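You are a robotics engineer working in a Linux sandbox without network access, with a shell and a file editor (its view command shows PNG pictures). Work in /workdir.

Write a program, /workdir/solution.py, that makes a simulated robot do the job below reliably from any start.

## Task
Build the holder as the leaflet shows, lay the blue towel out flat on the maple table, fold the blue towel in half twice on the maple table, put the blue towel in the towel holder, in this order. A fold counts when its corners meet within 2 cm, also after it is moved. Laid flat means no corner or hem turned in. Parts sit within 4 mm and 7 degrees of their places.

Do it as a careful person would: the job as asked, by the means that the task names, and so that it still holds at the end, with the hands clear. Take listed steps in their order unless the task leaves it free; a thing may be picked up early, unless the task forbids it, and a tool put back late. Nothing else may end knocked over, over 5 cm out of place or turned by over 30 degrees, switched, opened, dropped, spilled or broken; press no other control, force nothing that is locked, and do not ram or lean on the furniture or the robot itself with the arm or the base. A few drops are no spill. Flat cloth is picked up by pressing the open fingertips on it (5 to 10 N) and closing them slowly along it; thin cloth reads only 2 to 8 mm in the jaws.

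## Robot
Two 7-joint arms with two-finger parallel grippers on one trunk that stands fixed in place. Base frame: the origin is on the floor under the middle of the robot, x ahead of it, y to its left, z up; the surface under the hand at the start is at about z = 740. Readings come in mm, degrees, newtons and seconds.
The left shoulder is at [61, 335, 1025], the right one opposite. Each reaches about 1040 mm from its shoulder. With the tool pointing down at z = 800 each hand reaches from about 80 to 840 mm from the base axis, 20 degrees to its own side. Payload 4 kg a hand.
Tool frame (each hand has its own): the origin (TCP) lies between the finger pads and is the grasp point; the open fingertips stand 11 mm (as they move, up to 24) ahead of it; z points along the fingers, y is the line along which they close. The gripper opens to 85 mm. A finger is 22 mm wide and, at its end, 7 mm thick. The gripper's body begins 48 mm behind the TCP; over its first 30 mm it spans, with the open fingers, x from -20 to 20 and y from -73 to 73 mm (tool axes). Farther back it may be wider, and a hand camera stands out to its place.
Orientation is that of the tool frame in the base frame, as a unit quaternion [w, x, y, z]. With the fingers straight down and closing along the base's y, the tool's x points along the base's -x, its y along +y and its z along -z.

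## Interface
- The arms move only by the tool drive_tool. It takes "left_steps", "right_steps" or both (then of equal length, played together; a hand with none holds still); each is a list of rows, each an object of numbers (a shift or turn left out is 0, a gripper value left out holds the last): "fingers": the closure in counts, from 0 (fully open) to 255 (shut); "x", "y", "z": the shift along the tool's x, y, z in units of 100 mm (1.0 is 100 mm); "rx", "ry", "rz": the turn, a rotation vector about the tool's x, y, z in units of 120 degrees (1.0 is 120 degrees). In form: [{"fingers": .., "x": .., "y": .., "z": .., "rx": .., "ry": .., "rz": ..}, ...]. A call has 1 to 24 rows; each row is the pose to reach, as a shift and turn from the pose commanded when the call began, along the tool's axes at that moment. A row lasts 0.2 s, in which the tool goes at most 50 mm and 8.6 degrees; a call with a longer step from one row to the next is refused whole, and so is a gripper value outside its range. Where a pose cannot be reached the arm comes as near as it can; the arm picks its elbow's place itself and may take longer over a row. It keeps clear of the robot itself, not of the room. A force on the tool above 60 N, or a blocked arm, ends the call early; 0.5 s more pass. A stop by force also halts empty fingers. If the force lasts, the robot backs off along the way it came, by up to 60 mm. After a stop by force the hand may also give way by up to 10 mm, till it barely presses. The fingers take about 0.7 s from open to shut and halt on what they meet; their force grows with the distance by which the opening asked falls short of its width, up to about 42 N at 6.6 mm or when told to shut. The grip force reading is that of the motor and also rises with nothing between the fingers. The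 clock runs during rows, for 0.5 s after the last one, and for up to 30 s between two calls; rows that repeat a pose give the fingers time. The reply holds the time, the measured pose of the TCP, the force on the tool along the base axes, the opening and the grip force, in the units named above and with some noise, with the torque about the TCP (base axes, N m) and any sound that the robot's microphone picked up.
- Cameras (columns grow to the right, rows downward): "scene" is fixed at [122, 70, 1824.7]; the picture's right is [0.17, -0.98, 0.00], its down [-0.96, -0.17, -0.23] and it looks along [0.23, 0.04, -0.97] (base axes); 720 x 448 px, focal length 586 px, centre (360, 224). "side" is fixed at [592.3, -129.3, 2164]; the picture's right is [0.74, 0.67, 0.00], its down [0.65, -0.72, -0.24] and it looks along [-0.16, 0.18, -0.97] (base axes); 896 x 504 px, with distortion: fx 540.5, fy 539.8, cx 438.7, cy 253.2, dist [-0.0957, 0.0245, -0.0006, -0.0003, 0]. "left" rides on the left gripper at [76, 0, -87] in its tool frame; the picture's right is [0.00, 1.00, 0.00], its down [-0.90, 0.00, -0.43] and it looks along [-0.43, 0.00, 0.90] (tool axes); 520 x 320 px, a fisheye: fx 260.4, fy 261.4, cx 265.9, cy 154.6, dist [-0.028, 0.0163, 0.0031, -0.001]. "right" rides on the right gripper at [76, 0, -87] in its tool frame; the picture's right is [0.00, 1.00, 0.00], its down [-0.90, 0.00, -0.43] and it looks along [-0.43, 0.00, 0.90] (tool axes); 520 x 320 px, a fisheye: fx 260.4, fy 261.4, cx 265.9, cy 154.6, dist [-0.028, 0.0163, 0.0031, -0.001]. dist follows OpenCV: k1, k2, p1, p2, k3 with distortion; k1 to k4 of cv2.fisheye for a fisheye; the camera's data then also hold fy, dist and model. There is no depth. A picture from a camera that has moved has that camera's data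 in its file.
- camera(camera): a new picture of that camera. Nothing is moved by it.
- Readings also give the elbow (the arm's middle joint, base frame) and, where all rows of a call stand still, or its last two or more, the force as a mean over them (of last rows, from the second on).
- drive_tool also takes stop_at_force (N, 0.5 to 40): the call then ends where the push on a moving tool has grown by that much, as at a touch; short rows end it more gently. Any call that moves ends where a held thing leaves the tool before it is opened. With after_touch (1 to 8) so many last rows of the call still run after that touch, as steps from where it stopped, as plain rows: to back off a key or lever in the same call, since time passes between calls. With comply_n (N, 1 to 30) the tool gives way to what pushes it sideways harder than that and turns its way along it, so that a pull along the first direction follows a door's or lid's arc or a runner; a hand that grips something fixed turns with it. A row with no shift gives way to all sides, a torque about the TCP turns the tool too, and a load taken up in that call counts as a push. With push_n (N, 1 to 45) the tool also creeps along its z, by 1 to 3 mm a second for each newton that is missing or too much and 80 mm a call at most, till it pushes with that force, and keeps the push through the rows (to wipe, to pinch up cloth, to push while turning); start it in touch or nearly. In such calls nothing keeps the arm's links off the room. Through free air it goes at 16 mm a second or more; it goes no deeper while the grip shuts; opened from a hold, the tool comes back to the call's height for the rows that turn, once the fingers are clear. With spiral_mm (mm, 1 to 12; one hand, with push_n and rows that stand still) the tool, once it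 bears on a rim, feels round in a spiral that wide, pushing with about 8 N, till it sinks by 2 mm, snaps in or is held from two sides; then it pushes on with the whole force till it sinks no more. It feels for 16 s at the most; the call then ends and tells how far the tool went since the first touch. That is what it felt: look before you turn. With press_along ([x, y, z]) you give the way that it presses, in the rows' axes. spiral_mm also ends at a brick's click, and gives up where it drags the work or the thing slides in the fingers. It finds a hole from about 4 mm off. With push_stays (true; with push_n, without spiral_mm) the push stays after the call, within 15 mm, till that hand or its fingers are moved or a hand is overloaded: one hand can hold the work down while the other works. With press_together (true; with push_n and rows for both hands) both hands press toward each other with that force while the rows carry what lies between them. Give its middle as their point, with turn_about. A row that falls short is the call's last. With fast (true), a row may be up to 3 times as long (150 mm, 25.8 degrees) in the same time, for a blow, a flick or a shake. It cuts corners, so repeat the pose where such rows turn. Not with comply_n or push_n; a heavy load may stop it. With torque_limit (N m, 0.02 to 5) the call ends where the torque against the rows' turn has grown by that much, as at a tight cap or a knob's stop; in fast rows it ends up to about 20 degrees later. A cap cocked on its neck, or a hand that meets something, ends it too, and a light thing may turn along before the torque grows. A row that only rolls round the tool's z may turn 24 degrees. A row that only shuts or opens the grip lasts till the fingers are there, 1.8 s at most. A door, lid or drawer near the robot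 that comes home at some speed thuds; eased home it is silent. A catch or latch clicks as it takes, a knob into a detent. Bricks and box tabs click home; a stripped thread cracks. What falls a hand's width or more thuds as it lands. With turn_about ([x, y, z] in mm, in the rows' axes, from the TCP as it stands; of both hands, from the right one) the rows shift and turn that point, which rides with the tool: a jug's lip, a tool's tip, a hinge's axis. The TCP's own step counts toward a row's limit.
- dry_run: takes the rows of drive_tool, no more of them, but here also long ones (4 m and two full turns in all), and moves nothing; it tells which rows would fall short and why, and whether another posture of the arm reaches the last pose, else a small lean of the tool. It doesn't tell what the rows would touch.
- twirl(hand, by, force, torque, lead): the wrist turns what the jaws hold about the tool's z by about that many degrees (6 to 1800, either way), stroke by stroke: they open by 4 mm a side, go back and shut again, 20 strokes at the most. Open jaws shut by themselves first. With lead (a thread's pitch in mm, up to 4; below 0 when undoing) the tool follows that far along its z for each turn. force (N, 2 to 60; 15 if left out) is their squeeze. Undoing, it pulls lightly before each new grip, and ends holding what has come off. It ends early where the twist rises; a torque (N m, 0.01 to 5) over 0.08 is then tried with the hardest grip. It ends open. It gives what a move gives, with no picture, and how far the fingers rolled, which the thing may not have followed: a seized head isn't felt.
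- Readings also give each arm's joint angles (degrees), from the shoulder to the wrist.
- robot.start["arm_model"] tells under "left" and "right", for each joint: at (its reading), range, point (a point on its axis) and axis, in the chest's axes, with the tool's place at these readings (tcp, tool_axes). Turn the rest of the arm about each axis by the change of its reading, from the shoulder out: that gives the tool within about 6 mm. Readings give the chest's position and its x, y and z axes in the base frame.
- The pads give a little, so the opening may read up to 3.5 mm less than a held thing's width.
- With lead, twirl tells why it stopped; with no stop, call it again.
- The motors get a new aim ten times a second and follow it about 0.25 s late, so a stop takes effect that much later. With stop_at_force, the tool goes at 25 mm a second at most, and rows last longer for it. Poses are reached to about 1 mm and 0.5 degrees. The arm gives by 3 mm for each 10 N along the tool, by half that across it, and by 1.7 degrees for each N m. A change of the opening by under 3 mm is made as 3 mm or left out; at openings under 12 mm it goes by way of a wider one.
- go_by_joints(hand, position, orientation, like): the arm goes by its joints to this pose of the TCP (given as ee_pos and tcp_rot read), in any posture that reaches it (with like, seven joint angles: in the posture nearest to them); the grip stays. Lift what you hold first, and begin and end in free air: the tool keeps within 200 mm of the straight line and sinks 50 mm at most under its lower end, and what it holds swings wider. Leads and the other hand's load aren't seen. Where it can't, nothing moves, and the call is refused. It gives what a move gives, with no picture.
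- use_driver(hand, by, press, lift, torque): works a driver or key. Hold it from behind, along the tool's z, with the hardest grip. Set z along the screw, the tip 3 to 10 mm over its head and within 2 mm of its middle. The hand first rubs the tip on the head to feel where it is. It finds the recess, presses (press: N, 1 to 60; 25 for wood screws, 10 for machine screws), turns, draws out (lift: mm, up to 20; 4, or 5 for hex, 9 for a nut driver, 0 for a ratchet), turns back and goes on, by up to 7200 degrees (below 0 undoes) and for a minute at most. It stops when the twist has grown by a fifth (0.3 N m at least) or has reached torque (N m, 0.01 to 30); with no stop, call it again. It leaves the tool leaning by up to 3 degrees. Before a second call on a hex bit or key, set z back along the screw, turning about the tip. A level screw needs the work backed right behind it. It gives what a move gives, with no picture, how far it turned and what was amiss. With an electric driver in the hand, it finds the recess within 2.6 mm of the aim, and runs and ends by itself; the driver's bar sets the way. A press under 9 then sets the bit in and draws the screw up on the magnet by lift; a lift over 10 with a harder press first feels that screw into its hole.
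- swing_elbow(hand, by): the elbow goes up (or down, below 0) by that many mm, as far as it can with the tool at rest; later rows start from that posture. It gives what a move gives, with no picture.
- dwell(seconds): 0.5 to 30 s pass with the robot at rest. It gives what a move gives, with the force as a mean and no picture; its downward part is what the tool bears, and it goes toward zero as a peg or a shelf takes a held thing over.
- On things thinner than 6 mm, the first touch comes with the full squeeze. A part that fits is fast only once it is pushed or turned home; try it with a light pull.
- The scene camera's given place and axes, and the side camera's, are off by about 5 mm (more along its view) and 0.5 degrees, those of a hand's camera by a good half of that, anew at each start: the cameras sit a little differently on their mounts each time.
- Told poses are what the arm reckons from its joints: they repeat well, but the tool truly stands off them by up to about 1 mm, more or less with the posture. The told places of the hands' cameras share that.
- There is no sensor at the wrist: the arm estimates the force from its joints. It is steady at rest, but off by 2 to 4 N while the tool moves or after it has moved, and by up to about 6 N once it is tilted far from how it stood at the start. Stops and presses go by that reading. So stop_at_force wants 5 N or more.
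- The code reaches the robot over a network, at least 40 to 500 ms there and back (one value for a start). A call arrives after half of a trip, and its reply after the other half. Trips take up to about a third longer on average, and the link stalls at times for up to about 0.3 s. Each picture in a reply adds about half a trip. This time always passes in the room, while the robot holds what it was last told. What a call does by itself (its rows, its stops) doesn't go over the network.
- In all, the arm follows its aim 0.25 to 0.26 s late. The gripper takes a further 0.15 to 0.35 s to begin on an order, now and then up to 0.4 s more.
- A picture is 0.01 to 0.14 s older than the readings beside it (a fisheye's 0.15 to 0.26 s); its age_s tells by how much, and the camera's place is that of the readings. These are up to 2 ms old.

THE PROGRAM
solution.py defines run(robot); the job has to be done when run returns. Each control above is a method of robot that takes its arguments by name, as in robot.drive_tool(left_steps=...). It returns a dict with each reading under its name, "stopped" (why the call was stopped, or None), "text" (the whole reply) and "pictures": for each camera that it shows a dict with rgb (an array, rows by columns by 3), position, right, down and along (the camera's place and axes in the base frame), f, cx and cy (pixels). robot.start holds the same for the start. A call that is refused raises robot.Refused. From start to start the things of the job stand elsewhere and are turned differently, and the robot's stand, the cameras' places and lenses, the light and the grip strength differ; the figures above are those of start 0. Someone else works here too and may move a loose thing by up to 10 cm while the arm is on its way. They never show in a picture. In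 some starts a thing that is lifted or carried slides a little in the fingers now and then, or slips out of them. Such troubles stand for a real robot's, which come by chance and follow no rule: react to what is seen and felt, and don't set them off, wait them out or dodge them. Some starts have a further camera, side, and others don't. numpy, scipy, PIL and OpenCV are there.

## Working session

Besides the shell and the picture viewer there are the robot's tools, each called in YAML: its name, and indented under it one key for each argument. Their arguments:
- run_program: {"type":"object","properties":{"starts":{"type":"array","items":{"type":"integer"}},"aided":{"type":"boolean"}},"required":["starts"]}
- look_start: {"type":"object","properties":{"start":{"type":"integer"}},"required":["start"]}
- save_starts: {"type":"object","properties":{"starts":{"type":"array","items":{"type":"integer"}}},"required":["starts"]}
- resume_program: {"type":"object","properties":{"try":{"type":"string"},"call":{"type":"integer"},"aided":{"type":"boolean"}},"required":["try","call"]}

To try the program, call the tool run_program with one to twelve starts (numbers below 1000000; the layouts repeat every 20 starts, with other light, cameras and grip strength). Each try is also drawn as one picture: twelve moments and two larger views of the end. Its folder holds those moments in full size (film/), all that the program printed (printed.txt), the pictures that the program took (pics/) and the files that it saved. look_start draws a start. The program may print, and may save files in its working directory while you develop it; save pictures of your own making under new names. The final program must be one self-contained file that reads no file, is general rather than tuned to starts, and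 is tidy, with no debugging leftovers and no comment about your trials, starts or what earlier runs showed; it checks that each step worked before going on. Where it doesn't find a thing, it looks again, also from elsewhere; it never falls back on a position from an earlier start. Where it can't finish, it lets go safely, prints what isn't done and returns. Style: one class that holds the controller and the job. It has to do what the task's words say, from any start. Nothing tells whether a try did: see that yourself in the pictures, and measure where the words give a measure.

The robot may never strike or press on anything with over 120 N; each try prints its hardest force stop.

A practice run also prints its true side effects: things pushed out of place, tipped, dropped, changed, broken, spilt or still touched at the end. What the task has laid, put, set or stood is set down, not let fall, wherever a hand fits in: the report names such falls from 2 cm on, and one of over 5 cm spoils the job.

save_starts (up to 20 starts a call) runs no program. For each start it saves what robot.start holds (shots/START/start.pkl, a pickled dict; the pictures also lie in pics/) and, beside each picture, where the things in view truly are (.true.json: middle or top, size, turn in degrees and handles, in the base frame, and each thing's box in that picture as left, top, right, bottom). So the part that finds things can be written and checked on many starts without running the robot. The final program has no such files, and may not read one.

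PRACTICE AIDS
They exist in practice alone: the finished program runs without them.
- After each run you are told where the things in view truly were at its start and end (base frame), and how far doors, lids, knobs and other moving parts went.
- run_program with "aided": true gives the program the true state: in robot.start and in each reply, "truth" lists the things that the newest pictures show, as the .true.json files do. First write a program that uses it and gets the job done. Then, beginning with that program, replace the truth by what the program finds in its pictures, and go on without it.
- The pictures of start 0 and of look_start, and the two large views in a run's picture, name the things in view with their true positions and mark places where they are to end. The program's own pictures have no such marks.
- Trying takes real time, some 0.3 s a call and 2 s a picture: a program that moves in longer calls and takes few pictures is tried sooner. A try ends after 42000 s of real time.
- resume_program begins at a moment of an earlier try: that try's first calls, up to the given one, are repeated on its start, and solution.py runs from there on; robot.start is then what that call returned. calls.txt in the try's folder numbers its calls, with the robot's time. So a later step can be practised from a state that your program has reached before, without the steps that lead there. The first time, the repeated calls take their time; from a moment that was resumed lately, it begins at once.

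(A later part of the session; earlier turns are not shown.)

```bash
cd /workdir; cat src/a_head.py src/b_move.py src/c_see.py
```

```text
"""Build the towel holder, lay the towel flat, fold it twice and put it in the holder.

Lengths are in mm, angles in degrees and forces in N, in the robot's base frame. A hand's pose is
(x, y, z, yaw, pitch, roll), where x, y, z is the place of its shut fingertips. Everything is found
with the two hand cameras, which are first calibrated on the holder's base.
"""
from contextlib import suppress
from itertools import chain, combinations, permutations, product
from types import SimpleNamespace

import cv2
import numpy as np
from scipy.optimize import differential_evolution
from scipy.spatial.transform import Rotation

HANDS = {'left': 1, 'right': -1}                 # each with the sign of y on its side
TABLE = 740.0                   # height of the table top
EDGE = 195.0                    # x of its near edge
TIP = 24.0                      # shut fingertips ahead of the TCP
WRIST = 309.0                   # wrist behind the TCP
UPPER_ARM, FOREARM = 421.0, 314.0
REACH = (268.0, 705.0)          # wrist distances from the shoulder that the arms manage
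OPEN = 85.0                     # the jaws' widest opening
CLEAR = 900.0                   # fingertip height for going from place to place
CARRY = 843.0                   # height of a carried slat's lower edge

BASE = (284.0, 224.0, 19.0)     # parts as length, width, height
SIDE = (260.0, 10.0, 60.0)
CROSS = (236.0, 10.0, 68.0)
GROOVE = (261.8, 11.8, 12.0)
GROOVE_OFFSET = 98.0            # grooves from the base's middle line
NOTCH_OFFSET = 110.0            # a side slat's notch from its middle
BITE = 36.0                     # how far the fingertips reach down a slat
SEARCH = (0, 1.3, -1.3, 2.6, -2.6, 3.9, -3.9, 5.2, -5.2)    # offsets at which a seat is felt for

TOWEL = (390.0, 270.0)
STRIPES = 38.6                  # the pitch of its white stripes, which run lengthwise
MARGINS = (23.5, 13.5)          # the first stripe's middle from either long hem
PINCH = 48.0                    # the opening from which cloth is pinched up
INSET = 12.0                    # how far inside a hem the middle of a fingertip goes

CELL = 2.0                      # the top view's grid covers the table within reach
GRID = np.stack(np.meshgrid(np.arange(150, 720, CELL), np.arange(-560, 800, CELL), indexing='ij'), -1)


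def unit(v):
    return np.asarray(v, float) / (np.linalg.norm(v, axis=-1, keepdims=True) + 1e-12)


def heading(angle):
    return np.array([np.cos(np.radians(angle)), np.sin(np.radians(angle))])


def bearing(v):
    return float(np.degrees(np.arctan2(v[1], v[0])))


def wrap(angle, about=0.0, period=360.0):
    return about + (angle - about + period / 2) % period - period / 2


def angle_between(axes, others):
    return np.degrees(Rotation.from_matrix(axes.T @ others).magnitude())


def pose(place, yaw, pitch=0.0, roll=0.0):
    return np.array([*place, yaw, pitch, roll], float)


def frame(yaw, pitch=0.0, roll=0.0):
    """Tool axes: pitch leans the fingers about their closing line, roll leans them along it."""
    return Rotation.from_euler('ZXY', [yaw, roll, 180 - pitch], degrees=True).as_matrix()


def drawn_back(width):
    """How far the fingertips stand behind their shut place at this opening."""
    return 57 * (np.cos(np.radians(6)) - np.sqrt(1 - (width / 114 - 0.1045) ** 2))


def part(size, middle, axes):
    """A box whose axes run along its length, width and height."""
    return SimpleNamespace(size=size, middle=np.array(middle, float), axes=axes, yaw=bearing(axes[:, 0]))


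def standing(size, xy, bottom, yaw, tilt=0.0, lean=0.0):
    """A part with its lowest corner at the height bottom; tilt dips its front end, lean turns it about its length."""
    axes = Rotation.from_euler('ZYX', [yaw, tilt, lean], degrees=True).as_matrix()
    return part(size, [*xy, bottom + abs(axes[2]) @ size / 2], axes)


def foot(thing):
    return thing.middle[2] - abs(thing.axes[2]) @ thing.size / 2


def local(thing, along, across=0.0):
    """The xy of a point given in a part's own axes."""
    return thing.middle[:2] + along * heading(thing.yaw) + across * heading(thing.yaw + 90)


def sample(view, image, points):
    """The image's values where these points show in the view; 0 outside the picture."""
    x, y, z = np.moveaxis((points - view.place) @ view.axes, -1, 0)
    radius = np.hypot(x, y) + 1e-9
    angle = np.arctan2(radius, z)
    scale = angle * np.polyval([*view.dist[::-1], 1], np.minimum(angle, 1.4) ** 2) / radius
    column, row = x * scale * view.focal[0] + view.centre[0], y * scale * view.focal[1] + view.centre[1]
    return cv2.remap(image, np.atleast_2d(column).astype(np.float32), np.atleast_2d(row).astype(np.float32),
                     cv2.INTER_LINEAR).reshape(x.shape + image.shape[2:])


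def overhead(view, image, z):
    """The image as a top view of the plane at height z."""
    return sample(view, image, np.dstack([GRID, np.full(GRID.shape[:2], z)]))


def hits(thing, eye, points):
    """Which sight lines from the eye through the points meet the part."""
    axes, half = thing.axes, np.array(thing.size) / 2
    origin, rays = (eye - thing.middle) @ axes, (points - eye) @ axes + 1e-9
    a, b = (-half - origin) / rays, (half - origin) / rays
    return np.minimum(a, b).max(-1) < np.maximum(a, b).min(-1)


def outline(thing, eye):
    """Points on the part's outline as seen from the eye, and unit normals toward the brighter side."""
    axes, half = thing.axes, np.array(thing.size) / 2
    near = (eye - thing.middle) @ axes
    edges = []
    for (i, j), a, b in product(combinations(range(3), 2), (-1, 1), (-1, 1)):
        if (a * near[i] > half[i]) != (b * near[j] > half[j]):
            out = a * np.eye(3)[i] + b * np.eye(3)[j]
            edges.append((out * half, 3 - i - j, half[3 - i - j], np.zeros(3)))
    if thing.size == BASE:
        for side, (i, j), a in product((-1, 1), ((0, 1), (1, 0)), (-1, 1)):
            middle = np.array([0, side * GROOVE_OFFSET, half[2]])
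            edges.append((middle + a * GROOVE[i] / 2 * np.eye(3)[i], j, GROOVE[j] / 2, middle))
    points, normals = [], []
    for middle, k, length, inside in edges:
        steps = np.linspace(3 - length, length - 3, max(2, int(length / 3)))
        normal = unit(np.cross(middle - near, np.eye(3)[k]))
        points.append(middle + steps[:, None] * np.eye(3)[k])
        normals.append(np.tile(normal * np.sign(normal @ (middle - inside)), (len(steps), 1)))
    return np.vstack(points) @ axes.T + thing.middle, np.vstack(normals) @ axes.T


def inside(thing, xy, margin=0.0):
    """Which of the points lie within the part's footprint, grown by the margin."""
    offset = xy - thing.middle[:2]
    return ((abs(offset @ heading(thing.yaw)) < thing.size[0] / 2 + margin)
            & (abs(offset @ heading(thing.yaw + 90)) < thing.size[1] / 2 + margin))


def oblongs(evidence, size, rim, least, step=3):
    """The xy and yaw of oblongs, best first, in a top view that is 1 on them and -1 around them."""
    reach = int((np.hypot(*size[:2]) / 2 + rim) / CELL) + 1
    offsets = np.moveaxis(np.mgrid[-reach:reach + 1, -reach:reach + 1], 0, -1) * CELL
    yaws, scores = np.arange(-90, 90, step), []
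    for yaw in yaws:
        shape = standing(size, (0, 0), 0, yaw)
        inner = inside(shape, offsets)
        outer = inside(shape, offsets, rim) & ~inner
        kernel = (inner / inner.sum() - outer / outer.sum()).astype(np.float32) / 2
        scores.append(cv2.filter2D(evidence, -1, kernel, borderType=cv2.BORDER_CONSTANT))
    score, yaw = np.max(scores, 0), yaws[np.argmax(scores, 0)]
    while score.max() > least:
        at = np.unravel_index(score.argmax(), score.shape)
        yield GRID[at], float(yaw[at])
        score[inside(standing(size, GRID[at], 0, yaw[at]), GRID, rim)] = 0


def likeness(states, size, views):
    """How well slats match the unexplained walnut and edges in the views; a state holds standing's numbers."""
    half, unit_axes = np.array(size) / 2, np.eye(3)
    edges = [(a * unit_axes[i], b * unit_axes[j], step * unit_axes[3 - i - j], weight)
             for (i, j), steps, weight in (((1, 2), np.linspace(-0.75, 0.75, 8), 1), ((0, 2), [0], 3),
                                           ((0, 1), [-0.35, 0.35], 2))
             for a, b, step in product((-1, 1), (-1, 1), steps)]
    first, second, steps, weights = map(np.array, zip(*edges))
    rim, out = (first + second + steps) * half, 2.5 * (first + second)
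    rounded = (second[:, 2] > 0) & ((first[:, 0] < 0) | (first[:, 0] > 0) & (size == CROSS))
    rim[rounded] -= 1.1 * out[rounded]
    core = np.array(list(product(np.linspace(-0.9, 0.9, 6), [0], (-0.7, 0, 0.7)))) * half
    axes = Rotation.from_euler('ZYX', states[:, 3:], degrees=True).as_matrix()
    middles = states[:, :3] + np.outer(abs(axes[:, 2]) @ half, [0, 0, 1])
    points = middles[:, None] + np.vstack([rim, rim - out, rim + out, core]) @ axes.transpose(0, 2, 1)
    score = 0
    for view in views:
        eye = np.einsum('nij,ni->nj', axes, view.place - middles)
        a, b = (eye @ normals.T > abs(normals) @ half for normals in (first, second))
        on, within, beyond, body = np.split(sample(view, view.unexplained, points), len(rim) * np.arange(1, 4), 1)
        score += (np.average(on[..., 1], 1, (a | b) * weights) + 0.4 * body[..., 0].mean(1)
                  + 0.3 * np.average((within - beyond)[..., 0], 1, (a ^ b) * weights))
    return score / len(views)


def evolve(seeds, size, views):
    """The score and the slat that evolve from these states."""
    seeds = seeds + np.random.default_rng(0).normal(0, 1.2, (50, 6))
    low, high = seeds.min(0) - [25, 25, 25, 10, 15, 25], seeds.max(0) + [25, 25, 25, 10, 15, 25]
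    low[2] = TABLE
    result = differential_evolution(
        lambda states: -likeness(states.T, size, views), list(zip(low, high)), strategy='randtobest1bin', maxiter=200,
        tol=0.002, init=seeds, mutation=(0.4, 0.9), recombination=0.9, polish=False, vectorized=True,
        updating='deferred', seed=0)
    return -result.fun, standing(size, result.x[:2], *result.x[2:])


def best_slat(sizes, views):
    """The score and the slat that match the views best."""
    rng, count, found = np.random.default_rng(0), 4000, []
    walnut = np.mean([overhead(view, view.unexplained[..., 0], TABLE + 35) for view in views], 0)
    cells = GRID[(walnut > 0.25) & (GRID[..., 0] > 220) & (GRID[..., 0] < 560)]
    if len(cells) < 50:
        return 0.0, None
    for leans in (np.zeros(count), np.where(rng.random(count) < 0.5, 90, rng.uniform(20, 160, count))):
        yaws = np.where(rng.random(count) < 0.5, rng.normal(0, 12, count), rng.uniform(-90, 90, count))
        seeds = np.column_stack([rng.choice(cells, count), TABLE + rng.choice([0, 12, 19, 28, 67], count),
                                 yaws, np.zeros(count), leans])
        seeds = seeds[np.argsort(-likeness(seeds, sizes[0], views))[:50]]
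        found += [evolve(seeds, size, views) for size in set(sizes)]
    slat = notched(max(found, key=lambda pair: pair[0])[1], views)
    angles = Rotation.from_matrix(slat.axes).as_euler('ZYX', degrees=True)
    return evolve(np.array([*slat.middle[:2], foot(slat), *angles]), slat.size, views)


def notched(slat, views):
    """The slat with its axes turned so that its notches are where the views show them."""
    places, edge = ([NOTCH_OFFSET], 1) if slat.size == SIDE else ([-GROOVE_OFFSET, GROOVE_OFFSET], -1)
    spots = [((0, 0, edge), (0, 0, edge * slat.size[2] / 2))]
    spots += [((0, side, 0), (0, 5 * side, edge * (slat.size[2] / 2 - depth))) for side in (-1, 1) for depth in (6, 16)]
    scores = {}
    for flip in ((1, 1, 1), (-1, -1, 1), (1, -1, -1), (-1, 1, -1)):
        axes, scores[flip] = slat.axes * flip, 0.0
        for view, along, (normal, spot) in product(views, places, spots):
            lines = np.add.outer([along, 0.7 * along], np.arange(-8, 9, 1.0))[..., None] * [1, 0, 0] + spot
            points = slat.middle + lines @ axes.T
            notch, plain = sample(view, view.ridge, points).mean(1)
            facing = unit(view.place - points[0, 8]) @ axes @ normal
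            scores[flip] += max(facing, 0) ** 2 * (notch - plain - 0.06) * sample(view, view.free, points).min()
    return part(slat.size, slat.middle, slat.axes * max(scores, key=scores.get))


def disc(cells):
    return cv2.getStructuringElement(cv2.MORPH_ELLIPSE, (cells, cells))


def read(image, xy):
    """A top view's values at these places."""
    cells = np.clip(np.rint((xy - GRID[0, 0]) / CELL).astype(int), 0, np.array(image.shape) - 1)
    return image[cells[..., 0], cells[..., 1]]


def own_corners(towel):
    """The places on the towel's outline that look most like its own corners, with the ways of the long and short hem."""
    patch = np.array(list(product((5, 13, 21, 29), np.arange(3, 40, 3.0))))
    rim = np.array([(-6, b) for b in range(-6, 37, 6)] + [(a, -6) for a in range(0, 25, 6)], float)
    found = []
    for yaw, turn in product(range(0, 360, 6), (90, -90)):
        ways = np.array([heading(yaw), heading(yaw + turn)])
        places = towel.outline[:, None] + patch @ ways
        blue, white = read(towel.blue, places), read(towel.white, places)
        bare = 1 - read(towel.cloth, towel.outline[:, None] + rim @ ways).mean(1)
        for margin in MARGINS:
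            off = abs(wrap(patch[:, 1] - margin, 0, STRIPES))
            scores = blue[:, (off > 10) & (patch[:, 1] > 4)].mean(1) * white[:, off < 5].mean(1) * bare ** 2
            found += [(scores[i], i, ways) for i in np.argsort(-scores)[:40]]
    corners = []
    for score, i, ways in sorted(found, key=lambda entry: -entry[0]):
        if len(corners) < 6 and all(np.linalg.norm(towel.outline[i] - corner.xy) > 30 for corner in corners):
            corners.append(SimpleNamespace(xy=towel.outline[i], hems=ways, score=score))
    return corners


def hems(towel):
    """For each hem that starts at a likely corner: its length, how far it shows, and its two ends.

    An end has its xy, its score, and the ways along the hem and into the cloth.
    """
    corners = own_corners(towel)
    for length, order in zip(TOWEL, (1, -1)):
        ends = [SimpleNamespace(xy=corner.xy, score=corner.score, along=corner.hems[::order][0], into=corner.hems[::order][1])
                for corner in corners]
        for end in ends:
            runs = (towel.outline - end.xy) @ end.along - 0.6 * abs((towel.outline - end.xy) @ end.into)
            xy = towel.outline[runs.argmax()]
            back = unit(end.xy - xy)
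            tip = SimpleNamespace(xy=xy, score=0.4, along=back, into=heading(wrap(bearing(back) + 90, bearing(end.into), 180)))
            yield length, runs.max(), end, next(
                (other for other in ends if other.score > 0.6 and np.linalg.norm(other.xy - xy) < 25
                 and other.along @ tip.along > 0.8 and other.into @ tip.into > 0.7), tip)


def four_sides(points):
    """The corners, in turn, of the four straight sides along an outline, and how far it strays from them."""
< truncated lines 295-426 >
...[:, 2], *aim[3:]), (measured, axes)
        elif self.reading['stopped'] or off > 8 or askew > 3:
            self.sync(hand)
            return False
        else:
            self.at[hand] = aim.copy()
            self.sent[hand] = place if off < 1.5 else measured, axes if askew < 0.7 else self.axes(hand)
        return not self.reading['stopped']

    def trace(self, curve, step=45.0, turn=8.0, hold=0, ease=False, widths=None, **options):
        """Follow a curve, which gives the hands' poses from 0 to 1, in rows of this step and turn."""
        knots = np.linspace(0, 1, 41)
        cost = np.full(40, 1e-6)
        for hand in curve(0):
            tools = [self.tool(hand, curve(u)[hand]) for u in knots]
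            cost = np.maximum(cost, [max(np.linalg.norm(b[0] - a[0]) / step, angle_between(a[1], b[1]) / turn)
                                     for a, b in zip(tools, tools[1:])])
        total = np.concatenate([[0], np.cumsum(cost)])
        gains = np.ones(int(np.ceil(total[-1])) + 2 * ease)
        if ease and len(gains) > 4:
            gains[[0, 1, -2, -1]] = 1 / 3, 2 / 3, 2 / 3, 1 / 3
        rows = [curve(u) for u in np.interp(np.cumsum(gains) / gains.sum() * total[-1], total, knots)]
        rows += rows[-1:] * hold
        return self.play({hand: [row[hand] for row in rows] for hand in rows[0]}, widths, **options)

    def go(self, aims, **options):
        start = {hand: self.at[hand].copy() for hand in aims}
        return self.trace(lambda u: {hand: start[hand] + u * (aims[hand] - start[hand]) for hand in aims}, **options)

    def carry(self, aims, **options):
        """Take both hands to their poses, turning the line between them rather than shortening it on the way."""
        start = {hand: self.at[hand].copy() for hand in HANDS}
        first, last = ((poses['left'] - poses['right'])[:2] for poses in (start, aims))

        def curve(u):
            gap = (1 - u) * np.linalg.norm(first) + u * np.linalg.norm(last)
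            bulge = gap * heading(bearing(first) + u * wrap(bearing(last) - bearing(first))) - (1 - u) * first - u * last
            return {hand: (1 - u) * start[hand] + u * aims[hand] + pose([*(side * bulge / 2), 0], 0)
                    for hand, side in HANDS.items()}
        return self.trace(curve, **options)

    def shift(self, hands, by, **options):
        return self.go({hand: self.at[hand] + pose(by, 0) for hand in hands}, **options)

    def press(self, hands, force, rows=3, **options):
        """Press along the fingers from where the hands are."""
        return self.play({hand: [self.at[hand]] * rows for hand in hands}, push_n=force, **options)

    def grip(self, hands, width):
        self.held = {hand: least for hand, least in self.held.items() if hand not in hands}
        self.play({hand: [self.at[hand]] * 3 for hand in hands}, {hand: width for hand in hands})

    def untangle(self, hand):
        """Bring an arm whose elbow has gone round the shoulder back to an upright posture."""
        joints = self.reading[hand + '_joint angles']
        if joints[1] > 0 and abs(joints[2]) < 120:
            return
        aim = pose([430, np.clip(self.at[hand][1], *self.shoulder[hand][1] + [-150, 150]), 980], self.at[hand][3])
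        toward, _, lean = self.posture(hand, aim)
        twist = np.clip(toward - 180 - aim[3], -150, 150)
        aim[3] = toward - 180 - twist
        place, axes = self.tool(hand, aim)
        side = HANDS[hand]
        with suppress(self.robot.Refused):
            self.reading = self.robot.go_by_joints(
                hand=hand, position=place.tolist(), orientation=np.roll(Rotation.from_matrix(axes).as_quat(), 1).tolist(),
                like=[float(-side * toward), float(lean), 0, 95, 0, 70, float(side * twist)])
            self.sync(hand)

    def travel(self, aims, **options):
        """Go to poses by way of a height that clears everything on the table."""
        def lifted(aim):
            return aim + pose([0, 0, max(0, CLEAR - aim[2])], 0)
        for _ in range(3):
            low = {hand: lifted(self.at[hand]) for hand in aims if self.at[hand][2] < CLEAR - 5}
            if low:
                self.go(low)
            for hand in aims:
                self.untangle(hand)
            down = {hand: aim for hand, aim in aims.items() if aim[2] < CLEAR}
            if self.go({hand: lifted(aim) for hand, aim in aims.items()}, **options) and (not down or self.go(down)):
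                return
        if any(np.linalg.norm(self.at[hand][:3] - aim[:3]) > 80 for hand, aim in aims.items()):
            raise RuntimeError('a hand could not get to its place')

    def use(self, hand):
        """Take the other hand out of this one's way."""
        other, side = ('right', -1) if hand == 'left' else ('left', 1)
        rest = pose([340, side * 560, 960], -180)
        if np.linalg.norm(self.at[other][:3] - rest[:3]) > 10:
            self.travel({other: rest})

    def set_down(self):
        """Lower whatever is still held, over the free table if that is known, and let go."""
        hands, self.held = list(self.held), {}
        if hands:
            xy = np.mean([self.at[hand][:2] for hand in hands], 0)
            if self.lane:
                self.shift(hands, [*(np.clip(xy, (330, self.lane[0] + 60), (520, self.lane[1] - 50)) - xy), 0])
            self.shift(hands, [0, 0, TABLE + 5 - min(self.at[hand][2] for hand in hands)], step=10, stop_at_force=9)
        for hand in HANDS:
            if self.at[hand][2] < CLEAR or hand in hands:
                self.let_go(hand, self.width(hand))

    # ------------------------------------------------------------------ seeing

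    def look(self, hand):
        return self.develop(hand, self.robot.camera(camera=hand)['pictures'][hand], self.width(hand))

    def develop(self, hand, picture, width=OPEN):
        """Turn a hand camera's picture into a view with maps of the materials in it."""
        rgb = picture['rgb'].astype(np.float32)
        view = SimpleNamespace(
            hand=hand, told=np.array(picture['position'], float),
            told_axes=np.array([picture['right'], picture['down'], picture['along']], float).T,
            focal=np.array([picture['f'], picture['fy']]), centre=np.array([picture['cx'], picture['cy']]),
            dist=np.array(picture['dist'], float), grey=cv2.GaussianBlur(rgb.mean(2), (0, 0), 0.7))
        self.aim(view)
        x, y = np.meshgrid(*((np.arange(n) - c) / f for n, c, f in zip(rgb.shape[1::-1], view.centre, view.focal)))
        angle = radius = np.hypot(x, y) + 1e-9
        for _ in range(3):
            angle = radius / np.polyval([*view.dist[::-1], 1], angle ** 2)
        view.rays = np.dstack([x * np.sin(angle) / radius, y * np.sin(angle) / radius, np.cos(angle)])
        if width > OPEN - 5:
            fingers = (y > 0.56) | ((y > 0.12) & (abs(x) > 0.30) & (abs(x) < 0.28 + 1.7 * y))
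        else:
            fingers = (abs(x) < 0.1) | ((y > 0.07) & (abs(x) < 0.23)) | (y > 0.27)
        view.free = (~fingers & (radius < 0.97)).astype(np.float32)
        view.free[[0, 1, -2, -1]] = 0
        red, green, blue = np.moveaxis(np.log(cv2.GaussianBlur(rgb, (0, 0), 0.8) + 4), -1, 0)
        warm, cool = red - green, blue - green
        table = (overhead(view, view.free, TABLE) > 0.99) & (abs(GRID[..., 0] - 390) < 170)
        light, peak, *tones = (overhead(view, image, TABLE)[table]
                               for image in (green, cv2.dilate(rgb.max(2), np.ones((3, 3))), warm, cool))
        maple = (light > np.percentile(light, 80) - 0.35) & (peak < 252) & (tones[1] < -0.15)
        if maple.sum() > self.tint[hand][0]:
            self.tint[hand] = maple.sum(), *(np.median(tone[maple]) for tone in tones)
        warm, cool = warm - self.tint[hand][1], cool - self.tint[hand][2]
        redness = warm + 0.45 * cool        # shadows leave this as it is
        level = np.percentile(view.grey[view.free > 0], 75)
        lit = np.clip((view.grey / level - 0.12) / 0.15, 0, 1)
        view.walnut = np.clip((redness - 0.075) / 0.04, -1, 1) * lit * view.free
        slope = np.hypot(np.hypot(*np.gradient(np.log(view.grey + 0.1 * level))),
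                         np.hypot(*np.gradient(np.clip(redness, -0.02, 0.17))) * 5 * lit)
        view.ridge = (slope / np.hypot(cv2.dilate(slope, np.ones((5, 5))), 0.05)) ** 2 * view.free
        view.blueness = cool - warm         # 0 on the table, 0.4 on white and over 1 on the towel's blue
        return view

    def aim(self, view):
        """Place the view's camera by what is known of its mount."""
        shift, turn = self.mount[view.hand][:3], self.mount[view.hand][3:]
        view.place = view.told + view.told_axes @ shift
        view.axes = view.told_axes @ Rotation.from_rotvec(turn, degrees=True).as_matrix()

    def edges(self, view, thing, others, span):
        """The part's visible outline points, their normals, and how many pixels off the edge is found."""
        points, normals = outline(thing, view.place)
        step = normals * np.linalg.norm(points - view.place, axis=1, keepdims=True) / view.focal[0]
        offsets = np.arange(-span - 1, span + 1.1, 0.5)
        probes = points[:, None] + offsets[:, None] * step[:, None]
        keep = sample(view, view.free, probes).min(1) > 0.99
        for other in others:
            keep &= ~hits(other, view.place, points + 3 * step) & ~hits(other, view.place, points)
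        profile = sample(view, view.grey, probes)
        rise = (profile[:, 2:] - profile[:, :-2]) / (profile.mean(1, keepdims=True) + 15)
        peak = np.argmax((rise * np.exp(-(offsets[1:-1] / span) ** 2 / 2))[:, 1:-1], 1) + 1
        before, top, after = (rise[np.arange(len(rise)), peak + k] for k in (-1, 0, 1))
        found = offsets[peak + 1] + 0.25 * np.clip((after - before) / np.maximum(2 * top - before - after, 1e-6), -2, 2)
        return points[keep], normals[keep], found[keep], np.clip(top[keep] / 0.12, 0, 1) ** 2

    def fit(self, thing, views, others=(), calibrate=False, spans=(9, 6, 4, 3, 2.5, 2.5)):
        """Move the part, and if asked the camera's mount, onto the edges seen. Gives the share that fits."""
        hand, share = views[0].hand, 0.0
        spread = np.array([30, 30, 10, 1, 3, 3, 3, 0.3, 0.3, 0.3])      # part, edge blur, camera shift and turn
        spread[3:] *= 1 if calibrate else 1e-3
        for span in spans:
            rows, found, weights = [], [], []
            for view in views:
                points, normals, offsets, strength = self.edges(view, thing, others, span)
                rays = points - view.place
                gain = normals * view.focal[0] / np.linalg.norm(rays, axis=1, keepdims=True)
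                rows.append(np.column_stack([
                    gain[:, :2], np.radians(np.cross(points - thing.middle, gain)[:, 2]), np.ones(len(gain)),
                    -gain @ view.axes, -np.radians(np.cross(rays, gain)) @ view.axes]))
                found.append(offsets)
                weights.append(strength)
            rows, found, weights = np.vstack(rows), np.concatenate(found), np.concatenate(weights)
            if len(found) < 20:
                return 0.0
            prior = np.concatenate([np.zeros(4), -self.mount[hand] * calibrate])
            error = found
            for width in (span, span / 2, span / 4, span / 4):
                weighted = rows.T * weights / (1 + (error / width) ** 2)
                change = np.linalg.solve(weighted @ rows + np.diag(spread ** -2.0),
                                         weighted @ found + prior * spread ** -2.0)
                error = found - rows @ change
            vars(thing).update(vars(standing(BASE, thing.middle[:2] + change[:2], TABLE, thing.yaw + change[2])))
            if calibrate:
                self.mount[hand] = self.mount[hand] + change[4:]
                for view in views:
                    self.aim(view)
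            share = float(np.mean((abs(error) < 1.2) & (weights > 0.1)))
        return share

    def see_slats(self, views):
        """The loose slats that show in the views."""
        grooves = [standing(GROOVE, local(self.base, 0, side * GROOVE_OFFSET), TABLE + BASE[2] - GROOVE[2], self.base.yaw)
                   for side in (-1, 1)]
        table = standing((600, 1110, 0), (420, self.base.middle[1] + 305), TABLE, 0)
        known = [self.slat_place(name) for name in self.seated]
        sizes, found = [SIDE, SIDE, CROSS][len(known):], []
        while sizes:
            for view in views:
                rays = view.rays @ view.axes.T
                ground = view.place[:2] + rays[..., :2] * (TABLE - view.place[2]) / np.minimum(rays[..., 2:], -0.01)
                on_base, *others = (hits(thing, view.place, view.place + rays)
                                    for thing in (self.base, *grooves, *known, *found))
                new = view.free * inside(table, ground) * ~np.any(others, 0)
                plain = sum(cv2.erode(new * region, np.ones((5, 5))) for region in (on_base, ~on_base))
                maps = np.dstack([np.where(on_base, 0.5, view.walnut) * new, (view.ridge - 0.3) * plain])
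                view.unexplained = cv2.GaussianBlur(maps.astype(np.float32), (0, 0), 0.6)
            score, slat = best_slat(sizes, views)
            self.say(slat and f'  see{len(views)} {score:.2f} {slat.size[0]} {slat.middle} {slat.yaw:.0f} up{slat.axes[:, 2] * 10}' or 'none', [])
            if score < 0.3:
                break
            slat.score = score
            found.append(slat)
            sizes.remove(slat.size)
        return found

    def towel_in(self, views, z=TABLE + 2):
        """The towel's outline and top views of what all views agree on at this height; None if it does not show."""
        tones = [np.where(overhead(view, view.free, z) > 0.99, overhead(view, view.blueness, z), np.nan) for view in views]
        low, high = (np.nan_to_num(extreme.reduce(tones)) for extreme in (np.fmin, np.fmax))
        pale = np.clip((low - 0.2) / 0.1, 0, 1)
        near = cv2.dilate((high > 0.8).astype(np.uint8), disc(23))
        _, labels = cv2.connectedComponents(near * (pale > 0.5))
        areas = np.bincount(labels[high > 0.8], minlength=2)[1:]
        if areas.max() * CELL ** 2 < 5000:
            return None
        cloth = (labels == areas.argmax() + 1) & (low > 0.35 * cv2.dilate(low, disc(5)))
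        cloth = cv2.morphologyEx(cloth.astype(np.uint8), cv2.MORPH_CLOSE, disc(9))
        shape = max(cv2.findContours(cloth, cv2.RETR_EXTERNAL, cv2.CHAIN_APPROX_NONE)[0], key=len)
        outline = GRID[shape[:, 0, 1], shape[:, 0, 0]]
        corners, stray = four_sides(outline)
        return SimpleNamespace(
            blue=np.clip((low - 0.55) / 0.3, 0, 1), white=pale * np.clip((1 - high) / 0.3, 0, 1), cloth=cloth,
            other=(pale > 0.5) & (near == 0), outline=outline, corners=corners, stray=stray, middle=GRID[cloth > 0].mean(0),
            sides=np.linalg.norm(corners - np.roll(corners, -1, 0), axis=1))
```

```bash
cd /workdir; cat src/e_towel.py; cat e38.py; cat src/y_dev.py lab.py mk.sh mkl.sh
```

```text
    # ------------------------------------------------------------------ handling the towel

    def towel_view(self, hand, y):
        xy = (470, y + 110) if hand == 'left' else (385, y - 110)
        return self.vantage(hand, xy, 1170, -180, 0, 14)

    def see_towel(self):
        """Look for the towel with both hands, beside the holder first, and note how much table is free for it."""
        holder = max(local(self.base, a * BASE[0] / 2, BASE[1] / 2)[1] for a in (-1, 1))
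        apart = max(0, 300 - (self.at['left'] - self.at['right'])[1]) / 2
        for aside in (0, apart) if apart else ():
            self.go({hand: self.at[hand] + pose([0, side * aside, max(0, CLEAR - self.at[hand][2])], 0)
                     for hand, side in HANDS.items()})
        for y in holder + np.array([230, 30, 400]):
            for hand in sorted(HANDS, key=lambda hand: HANDS[hand] * (self.at[hand][1] - y)):
                self.travel({hand: self.towel_view(hand, y)}, widths={hand: OPEN}, hold=1)
            towel = self.towel_in([self.look(hand) for hand in HANDS])
            if towel:
                board = cv2.erode(towel.other.astype(np.uint8), np.ones((5, 5))) > 0
                board &= (abs(GRID[..., 0] - 400) < 160) & (GRID[..., 1] > holder + 300)
                self.lane = holder, min(GRID[board][:, 1].min(initial=holder + 500) - 4, self.lane[1] if self.lane else np.inf)
                return towel
        raise RuntimeError('the towel was not found')

    def footing(self, hand, xy, yaw, splay=0.0, z=TABLE):
        """The pose in which both fingertips touch down here, the wrist leaning to its own side or as its reach demands."""
        splay *= -HANDS[hand] * np.sin(np.radians(yaw))
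        aims = [pose([*xy, z + 11 * abs(np.sin(np.radians(pitch)))], yaw, pitch)
                for pitch in sorted(range(-40, 41, 2), key=lambda pitch: abs(pitch - splay))]
        return next((aim for aim in aims if REACH[0] + 3 < self.posture(hand, aim)[1] < REACH[1] - 3), aims[0])

    def stroke(self, outward, start, end, push):
        """Shut or open the fingers along the cloth while they press on it; only the outward one moves, if there is one."""
        self.press(outward, push)
        widths = np.interp(np.arange(1, 12), [0, 8], [start, end])
        paths = {hand: [self.at[hand] + pose((drawn_back(width) - drawn_back(start)) * self.axes(hand)[:, 2]
                                             + np.append(way, 0) * (width - start) / 2, 0)
                        for width in widths] for hand, way in outward.items()}
        if not self.play(paths, dict.fromkeys(outward, widths), push_n=push):
            self.grip(outward, end)

    def touch(self, aims, width):
        """Set the fingertips down at this opening."""
        self.travel({hand: aim + pose([0, 0, 45], 0) for hand, aim in aims.items()}, widths=dict.fromkeys(aims, width))
        self.go({hand: aim + pose(drawn_back(width) * frame(*aim[3:])[:, 2], 0) for hand, aim in aims.items()},
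                step=8, stop_at_force=9)

    def pinch(self, aims, outward, width=PINCH, least=1.0):
        """Pinch up a ridge of cloth with each of these hands; one that reads too thin is smoothed out again."""
        outward = {hand: outward[hand] for hand in aims}
        self.touch(aims, width)
        self.stroke(outward, width, 0, 7)
        self.say('closed')
        self.shift(aims, [0, 0, 40], step=10)
        self.say('pinched')
        if min(map(self.width, aims)) < least:
            self.shift(aims, [0, 0, -38], step=10)
            self.stroke(outward, 0, width, 5)
            raise InterruptedError(self.tip(next(iter(aims)))[:2])
        self.held.update(dict.fromkeys(aims, 1.0))

    def lay(self, ends, toward, drop, brush, start=1.0, low=22):
        """Bring the hanging towel down along a curve on which its lower hem trails over the table."""
        def curve(u, above=0):
            high = start * (1 - u)
            return {hand: end + pose([*(-(drop + brush) * high ** 1.6 * toward), drop * high + low * u + above], 0)
                    for hand, end in ends.items()}
        if start == 1:
            self.go(curve(0, 25), step=22, ease=True, hold=3)
        self.go(curve(0), step=16)
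        self.trace(curve, step=20, ease=True)

    def wipe(self, ends):
        """Let the hanging towel down in front of the table and draw it over the edge, which opens its lower hem."""
        for x, z, pitch in ((-10, 260, 28), (-20, 120, 30), (55, 120, 20), (135, 120, 0)):
            self.go({hand: pose([EDGE + x, end[1], TABLE + z], end[3], pitch) for hand, end in ends.items()},
                    step=20 if x < 0 else 14, ease=x < 0)

    def unpinch(self, ends, outward, width=PINCH + 6):
        """Set the pinched ridge down inward, so that the flap beyond it lies outward, and smooth it out."""
        self.held = {}
        self.go({hand: end + pose([*(-15 * outward[hand]), 3], 0) for hand, end in ends.items()}, step=6)
        self.stroke({hand: 1.5 * way for hand, way in outward.items()}, 0, width, 4)
        self.shift(ends, [0, 0, 70], step=20)

    def corner_grip(self, hand, end, line, place):
        """The pose for pinching a hem's end, and the yaw that turns the hem onto the line at its new place."""
        xy = end.xy + INSET * end.into + (PINCH / 2 + 9 if end.score > 0.6 else 15) * end.along
        turn = wrap(bearing(-HANDS[hand] * line) - bearing(end.along))
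        easy = (self.easy_yaw(hand, place) + self.easy_yaw(hand, xy) + turn) / 2
        yaw = wrap(bearing(line) + 90, easy, 180)
        return self.footing(hand, xy, yaw - turn), yaw

    def clearest_hem(self, towel, rng):
        """The length of the hem to lift the towel by, its end for each hand, and whether it is a far hem with open corners."""
        choices = []
        for length, shown, *pair in hems(towel):
            ends = dict(zip(HANDS, sorted(pair, key=lambda end: end.xy @ [0.7, -1])))
            scores = [end.score for end in pair]
            far = length == TOWEL[0] and pair[0].into[0] < -0.5
            beyond = 2 * any(np.linalg.norm(end.xy - self.shoulder[hand][:2]) > 860 or end.xy[0] < EDGE + 5
                             for hand, end in ends.items())
            merit = sum(scores) + min(shown / length, 1) + 0.4 * (far and scores[1] > 0.6) - beyond + rng.normal(0, 0.03)
            choices.append((merit, length, ends, far and min(scores) > 0.85))
        return max(choices, key=lambda choice: choice[0])[1:]

    def spread(self, length, ends):
        """Lift the towel by the ends of a hem, stretch that and lay the towel down."""
        self.say(f'{length} ' + ' '.join(f'{c.xy} {c.score:.2f} a{bearing(c.along):.0f} i{bearing(c.into):.0f}' for c in ends.values()), [])
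        line = np.array([0, 1] if length == TOWEL[0] else [-1, 0])
        toward = np.rint(heading(bearing(line) + wrap(bearing(ends['right'].into) - bearing(ends['right'].along)) + 180))
        drop, gap = sum(TOWEL) - length - INSET, length - 92
        middle = np.array([400, np.mean(self.lane)])
        place = middle + toward * 0.45 * drop
        grips = {hand: self.corner_grip(hand, end, line, place + HANDS[hand] * line * gap / 2) for hand, end in ends.items()}
        outward = {hand: -end.along for hand, end in ends.items()}
        if np.linalg.norm((grips['left'][0] - grips['right'][0])[:2]) < 200:
            first, second = sorted(HANDS, key=lambda hand: -ends[hand].score)
            self.use(first)
            self.pinch({first: grips[first][0]}, {first: (0, 0)})
            outward[second] = 0, 0
        self.pinch({hand: grips[hand][0] for hand in HANDS if hand not in self.held}, outward)

        def held(xy, gap, up=0):
            return {hand: self.footing(hand, xy + side * line * gap / 2, grips[hand][1], 16) + pose([0, 0, up], 0)
                    for hand, side in HANDS.items()}
        self.carry(held(middle, min(gap, np.linalg.norm((self.at['left'] - self.at['right'])[:2])), drop + 25), step=25, ease=True)
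        if not self.go(held(middle, gap, drop + 25), step=5, stop_at_force=6):
            gap = (self.at['left'] - self.at['right'])[:2] @ line - 4
        self.say(f'gap {gap:.0f}')
        aims = held(place, gap)
        if toward[0] > 0:
            self.wipe(aims)
        self.lay(aims, toward, drop, 50, 0.47 if toward[0] > 0 else 1)
        self.unpinch(aims, {hand: side * line for hand, side in HANDS.items()})

    def unroll(self, towel):
        """Drag the towel toward the robot under the fingertips, which rolls out what is tucked under its far side."""
        ends = {hand: self.footing(hand, (max(towel.middle[0] - 150, EDGE + 25), towel.middle[1] + side * 115), -180)
                for hand, side in HANDS.items()}
        self.touch({hand: end + pose([140, 0, 0], 0) for hand, end in ends.items()}, 0)
        self.press(HANDS, 6)
        self.shift(HANDS, [-140, 0, 0], step=10, push_n=6)
        self.say('dragged')
        self.shift(HANDS, [0, 0, 70], step=20)

    def measures(self, towel, length, width):
        """Whether the towel lies as an oblong of this size."""
        sides = np.roll(towel.sides, -int(towel.sides[1] > towel.sides[0]))
        return towel.stray < 11 and np.all(abs(sides - [length, width, length, width]) < 14)

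    def flatten(self):
        """Spread the towel till it lies flat. Gives it as seen then."""
        rng, dragged = np.random.default_rng(0), False
        for _ in range(self.moves):
            towel = self.see_towel()
            if self.measures(towel, *TOWEL):
                return towel
            length, ends, ready = self.clearest_hem(towel, rng)
            dragged = not (dragged or ready) and towel.cloth.sum() * CELL ** 2 > 0.62 * np.prod(TOWEL)
            try:
                self.unroll(towel) if dragged else self.spread(length, ends)
            except InterruptedError:
                self.say('SLIPPED')
                self.set_down()
        raise RuntimeError('the towel did not come to lie flat')

    def fold(self, towel, toward, end, splay, shift, insets, least):
        """Pinch the line across the towel's middle at both its ends, lift it and lay the towel down doubled."""
        corners = np.roll(towel.corners, int(abs(unit(towel.corners[1] - towel.corners[0]) @ toward) < 0.7), 0)
        right, left = sorted(((corners[0] + corners[1]) / 2, (corners[2] + corners[3]) / 2), key=sum)
        length = (corners[1] - corners[0] + corners[2] - corners[3]) / 2
        line = unit(unit(left - right) + heading(wrap(bearing(length) + 90, bearing(left - right), 180)))
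        middle, z = (left + right) / 2 - shift * toward, TABLE + 11 * np.sin(np.radians(splay))
        spans = (towel.outline - middle)[abs((towel.outline - middle) @ unit(length)) < PINCH / 2 + 8] @ line
        aims, ends = {}, {}
        for hand, side in HANDS.items():
            offset = np.mean(spans[side * spans > 0]) - side * (insets[hand] + 11 * np.cos(np.radians(splay)))
            xy = middle + offset * line
            yaw = wrap(bearing(-side * line), self.easy_yaw(hand, xy))
            aims[hand] = pose([*xy, z], yaw, splay)
            ends[hand] = pose([*(end + offset * abs(toward[::-1])), z], 90 * round(yaw / 90), splay)
        drop = (np.linalg.norm(length) - PINCH) / 2
        self.pinch(aims, dict.fromkeys(aims, (0, 0)), PINCH, least)
        self.shift(aims, [0, 0, drop - 15], step=20)
        self.cn('hung')
        self.lay(ends, toward, drop, 70, low=8)
        self.say('low')
        self.grip(aims, 30)
        self.shift(aims, [0, 0, 70], step=20)

    def relay(self, towel, outward, width, gap):
        hand = 'right'
        edge = max((towel.corners + np.roll(towel.corners, -1, 0)) / 2, key=lambda middle: middle @ outward)
        way = unit(edge - towel.middle)
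        xy = edge + (gap - width / 2) * way; drop = 195 - (width - gap) / 2 - 8
        yaw = wrap(bearing(way) + 90, self.easy_yaw(hand, xy), 180)
        end = self.footing(hand, np.array([400, np.mean(self.lane) + 85]), 90 * round(yaw / 90))
        self.use(hand)
        self.pinch({hand: self.footing(hand, xy, yaw)}, {hand: (0, 0)}, width)
        self.shift([hand], [0, 0, drop + 20], step=20)
        self.cn('hung')
        self.lay({hand: end}, outward, drop, 45, low=10)
        self.say('w', [hand])
        self.grip([hand], 30)
        self.shift([hand], [0, 0, 70], step=20)
def run(robot):
    J = Lab(Spy(robot)); k = J.layout(); J.say(f'layout {k}', []); J.moves = 8
    try:
        J.calibrate('right'); J.calibrate('left'); open('mount.txt', 'w').write(repr({h: m.tolist() for h, m in J.mount.items()}))
        for cycle in range(2):
            t = J.flatten(); J.say('FLAT', [])
            J.fold(t, np.array([-1., 0]), np.array([330, t.middle[1]]), 6, 10, {'left': 3, 'right': 3}, 1.0); t = J.see_towel()
            splay = (16, 24)[(k + cycle) % 2]; J.say(f'VARIANT {splay}', []); J.shots = HANDS
            try:
                J.fold(t, np.array([0, 1.]), np.array([t.middle[0], np.mean(J.lane) + 95]), splay, 3, {'left': 2, 'right': 5}, 1.0); t = J.see_towel()
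                J.say('FOLDED', []); J.shots = ['right']
                for v in [(34, 5), (44, 5)][::(-1) ** (k // 2)]:
                    C = np.array(J.true('blue towel')[0]['own_corners'])
                    if np.linalg.norm(C[:, None] - C, axis=2).max() > 32: break
                    J.say(f'VARIANT {v}', []); J.relay(t, np.array([0, 1.]), *v); t = J.see_towel()
            except InterruptedError: J.say('SLIPPED'); J.set_down()
            J.shots = False; J.sheet(6, f'sheet{cycle}.png'); J.ims.clear()
    except (RuntimeError, InterruptedError) as e: J.say(f'FAILED {e!r}'); print('FAILED', e)


import pickle, time, sys
np.set_printoptions(precision=1, suppress=True, linewidth=200)
class Spy:
    def __init__(s, robot):
        s.r = robot; s.Refused = robot.Refused; s.start = robot.start; s.n = 0; s.calls = 0; s.truth = robot.start.get('truth'); s.T = time.time(); s.last = None
        if 'left_ee_pos' not in s.start or 'chest position' not in s.start: s.start = s.dwell(seconds=0.5)
    def camera(s, camera):
        r = s.r.camera(camera=camera); s.n += 1; s.calls += 1; c = dict(r['pictures'][camera])
        if 'truth' in r: c['truth'] = s.truth = r['truth']
        c['reading'] = s.last and {k: v for k, v in s.last.items() if k not in ('pictures', 'text', 'arm_model', 'truth')}
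        pickle.dump(c, open(f'p{s.n:03d}_{camera}_{sys._getframe(2).f_code.co_name.replace("_", "")}.pkl', 'wb')); return r
    def __getattr__(s, name):
        def f(**k):
            r = getattr(s.r, name)(**k); s.calls += 1
            if 'left_ee_pos' in r: s.last = r
            with open('log.txt', 'a') as o: o.write(f"#{s.calls} {sys._getframe(1).f_code.co_name} { {a: b for a, b in k.items() if 'steps' not in a} } {r['text']}\n")
            return r
        return f
class Dev(TowelJob):
    def say(s, tag, hs=HANDS):
        r = s.reading
        with open('say.txt', 'a') as o: print(tag, f"#{s.robot.calls} t{r['clock']:.0f}({time.time()-s.robot.T:.0f})", (r['stopped'] or '')[:7], *[f"{h[0]}: {s.tip(h)} F{r[h+'_contact_force']} w{r[h+'_grip_width']}" for h in hs], file=o)
    inject = 0; rng = None
    def play(s, paths, widths=None, **k):
        h = next(iter(paths)); who = sys._getframe(3).f_code.co_name + sys._getframe(4).f_code.co_name
        if s.inject and h in s.held and s.held[h] > 2 and not k and not widths and len(paths[h]) > 4:
            s.rng = s.rng or np.random.default_rng(int(s.robot.start['left_ee_pos'][0] * 1000 + s.robot.start['pictures']['left']['f'] * 100))
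            if s.rng.random() < 0.3:
                s.inject -= 1; i = int(s.rng.integers(2, len(paths[h]))); w = s.held.pop(h) + 6
                TowelJob.play(s, {h: paths[h][:i + 1]}, {h: [0] * (i - 1) + [w + 12] * 2}); s.say('INJECT', [h]); s.held = {}
                raise InterruptedError(s.tip(h)[:2])
        return TowelJob.play(s, paths, widths, **k)
    def true(s, name, cam=None):
        if cam: s.robot.camera(cam)
        return [t for t in s.robot.truth if t['name'] == name]
    def layout(s):
        B = s.true('slat board')[0]['centre']
        L = [(360,461),(397,461),(392,469),(395,462),(367,467),(367,461),(390,461),(380,465),(380,415),(371,460),(369,470),(405,469),(380,468),(364,569),(359,466),(409,411),(384,466),(372,567),(396,462),(385,520)]
        return int(np.argmin(np.linalg.norm(np.array(L) - B[:2], axis=1)))
    def towel_in(s, views, *a):
        t = TowelJob.towel_in(s, views, *a); T = s.true('blue towel') if s.robot.truth else []
        m = f'SEE p{s.robot.n} ' + (f'stray {t.stray:.0f} sides {t.sides.round()} mid {t.middle.round()}' if t else 'none')
        if T:
            C = np.array(T[0]['own_corners']); d = lambda i, j: round(float(np.linalg.norm(C[i] - C[j])))
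            m += f" | open {T[0]['lies_open']} top {T[0]['top_z']:.0f} L {d(0,3)} {d(1,2)} S {d(0,1)} {d(2,3)} D {d(0,2)} {d(1,3)} {(C - [0,0,740]).astype(int).tolist()}".replace(', ', ',')
        s.say(m, []); return t
    def cn(s, tag='', cam='scene'):
        r = s.robot.r.camera(camera=cam); T = [t for t in r['truth'] if t['name'] == 'blue towel']
        if not T: s.say(tag + ' unseen', []); return None
        C = np.array(T[0]['own_corners']); d = lambda i, j: round(float(np.linalg.norm(C[i] - C[j])))
        s.say(f"{tag} open {T[0]['lies_open']} top {T[0]['top_z']:.0f} L {d(0,3)} {d(1,2)} S {d(0,1)} {d(2,3)} D {d(0,2)} {d(1,3)} {(C - [0,0,740]).astype(int).tolist()}".replace(', ', ','), []); return C
    def load(s, mounts):
        s.mount = {h: np.array(m) for h, m in mounts.items()}; s.robot.truth = s.robot.r.camera(camera='scene')['truth']
        B = [t for t in s.true('towel holder') if 'centre' in t][0]; s.base = standing(BASE, B['centre'][:2], TABLE, B['yaw'] + 90)
class Lab(Dev):
    ims = []
    def snap(s, hand, tag, box=(130, 390, 120, 320)):
        c = s.robot.r.camera(camera=hand)['pictures'][hand]['rgb'][box[2]:box[3], box[0]:box[1]]
        im = cv2.resize(np.ascontiguousarray(c[..., ::-1]), None, fx=1.25, fy=1.25, interpolation=cv2.INTER_CUBIC)
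        cv2.putText(im, tag, (3, 14), 0, 0.5, (0, 0, 255), 1, cv2.LINE_AA); s.ims.append(im)
    def sheet(s, cols, name='sheet.png'):
        ims = s.ims + [0 * s.ims[0]] * (-len(s.ims) % cols)
        cv2.imwrite(name, np.vstack([np.hstack(ims[i:i + cols]) for i in range(0, len(ims), cols)]))
    def aimj(s, hand, edge, out, gap, width, roll=0, yaw=None, pitch=None):
        """gap: how far the outer finger's inner face stands outside the edge"""
        xy = edge + (gap - width / 2) * out
        yaw = wrap(bearing(out) + 90, s.easy_yaw(hand, xy), 180) if yaw is None else yaw
        aim = s.footing(hand, xy, yaw)
        if pitch is not None: aim[4] = pitch; aim[2] = TABLE + 11 * abs(np.sin(np.radians(pitch)))
        aim[5] = -roll * out @ heading(aim[3] + 90)
        return aim
    def truetowel(s):
        """towel of the last look"""
        return s.see_towel()
    def geom(s, towel, toward, end, spots, splay):
        corners = np.roll(towel.corners, int(abs(unit(towel.corners[1] - towel.corners[0]) @ toward) < 0.7), 0)
        right, left = sorted(((corners[0] + corners[1]) / 2, (corners[2] + corners[3]) / 2), key=sum)
        length = (corners[1] - corners[0] + corners[2] - corners[3]) / 2
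        line = unit(unit(left - right) + heading(wrap(bearing(length) + 90, bearing(left - right), 180)))
        aims, ends = {}, {}
        for hand, inset in spots.items():
            offset = HANDS[hand] * (np.linalg.norm(left - right) / 2 - inset)
            xy = (left + right) / 2 + offset * line
            yaw = wrap(bearing(-HANDS[hand] * line), s.easy_yaw(hand, xy)); z = TABLE + 11 * np.sin(np.radians(splay))
            aims[hand] = pose([*xy, z], yaw, splay); ends[hand] = pose([*(end + offset * toward[::-1]), z], 90 * round(yaw / 90), splay)
        return aims, ends, np.linalg.norm(length)
    shots = False
    def say(s, tag, hs=HANDS):
        Dev.say(s, tag, hs)
        if s.shots and tag in ('closed', 'pinched'):
            for h in s.shots: s.snap(h, f'{tag} {h} {s.width(h)}')
    def stroke(s, outward, start, end, push):
        if s.shots and end == 0:
            s.press(outward, push)
            for h in s.shots: s.snap(h, f'touch {h}')
        Dev.stroke(s, outward, start, end, push)
#!/bin/bash
cd /workdir; cat src/[a-x]_*.py src/y_dev.py $1 > solution.py; python -c "import solution"
#!/bin/bash
# mkl.sh eN.py run start : lab build with that try's camera mounts
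cd /workdir; (cat src/[a-x]_*.py src/y_dev.py lab.py; echo "MOUNT = $(cat runs/$(printf %03d $2)_start$3/mount.txt)"; cat $1) > solution.py; python -c "import solution"
```

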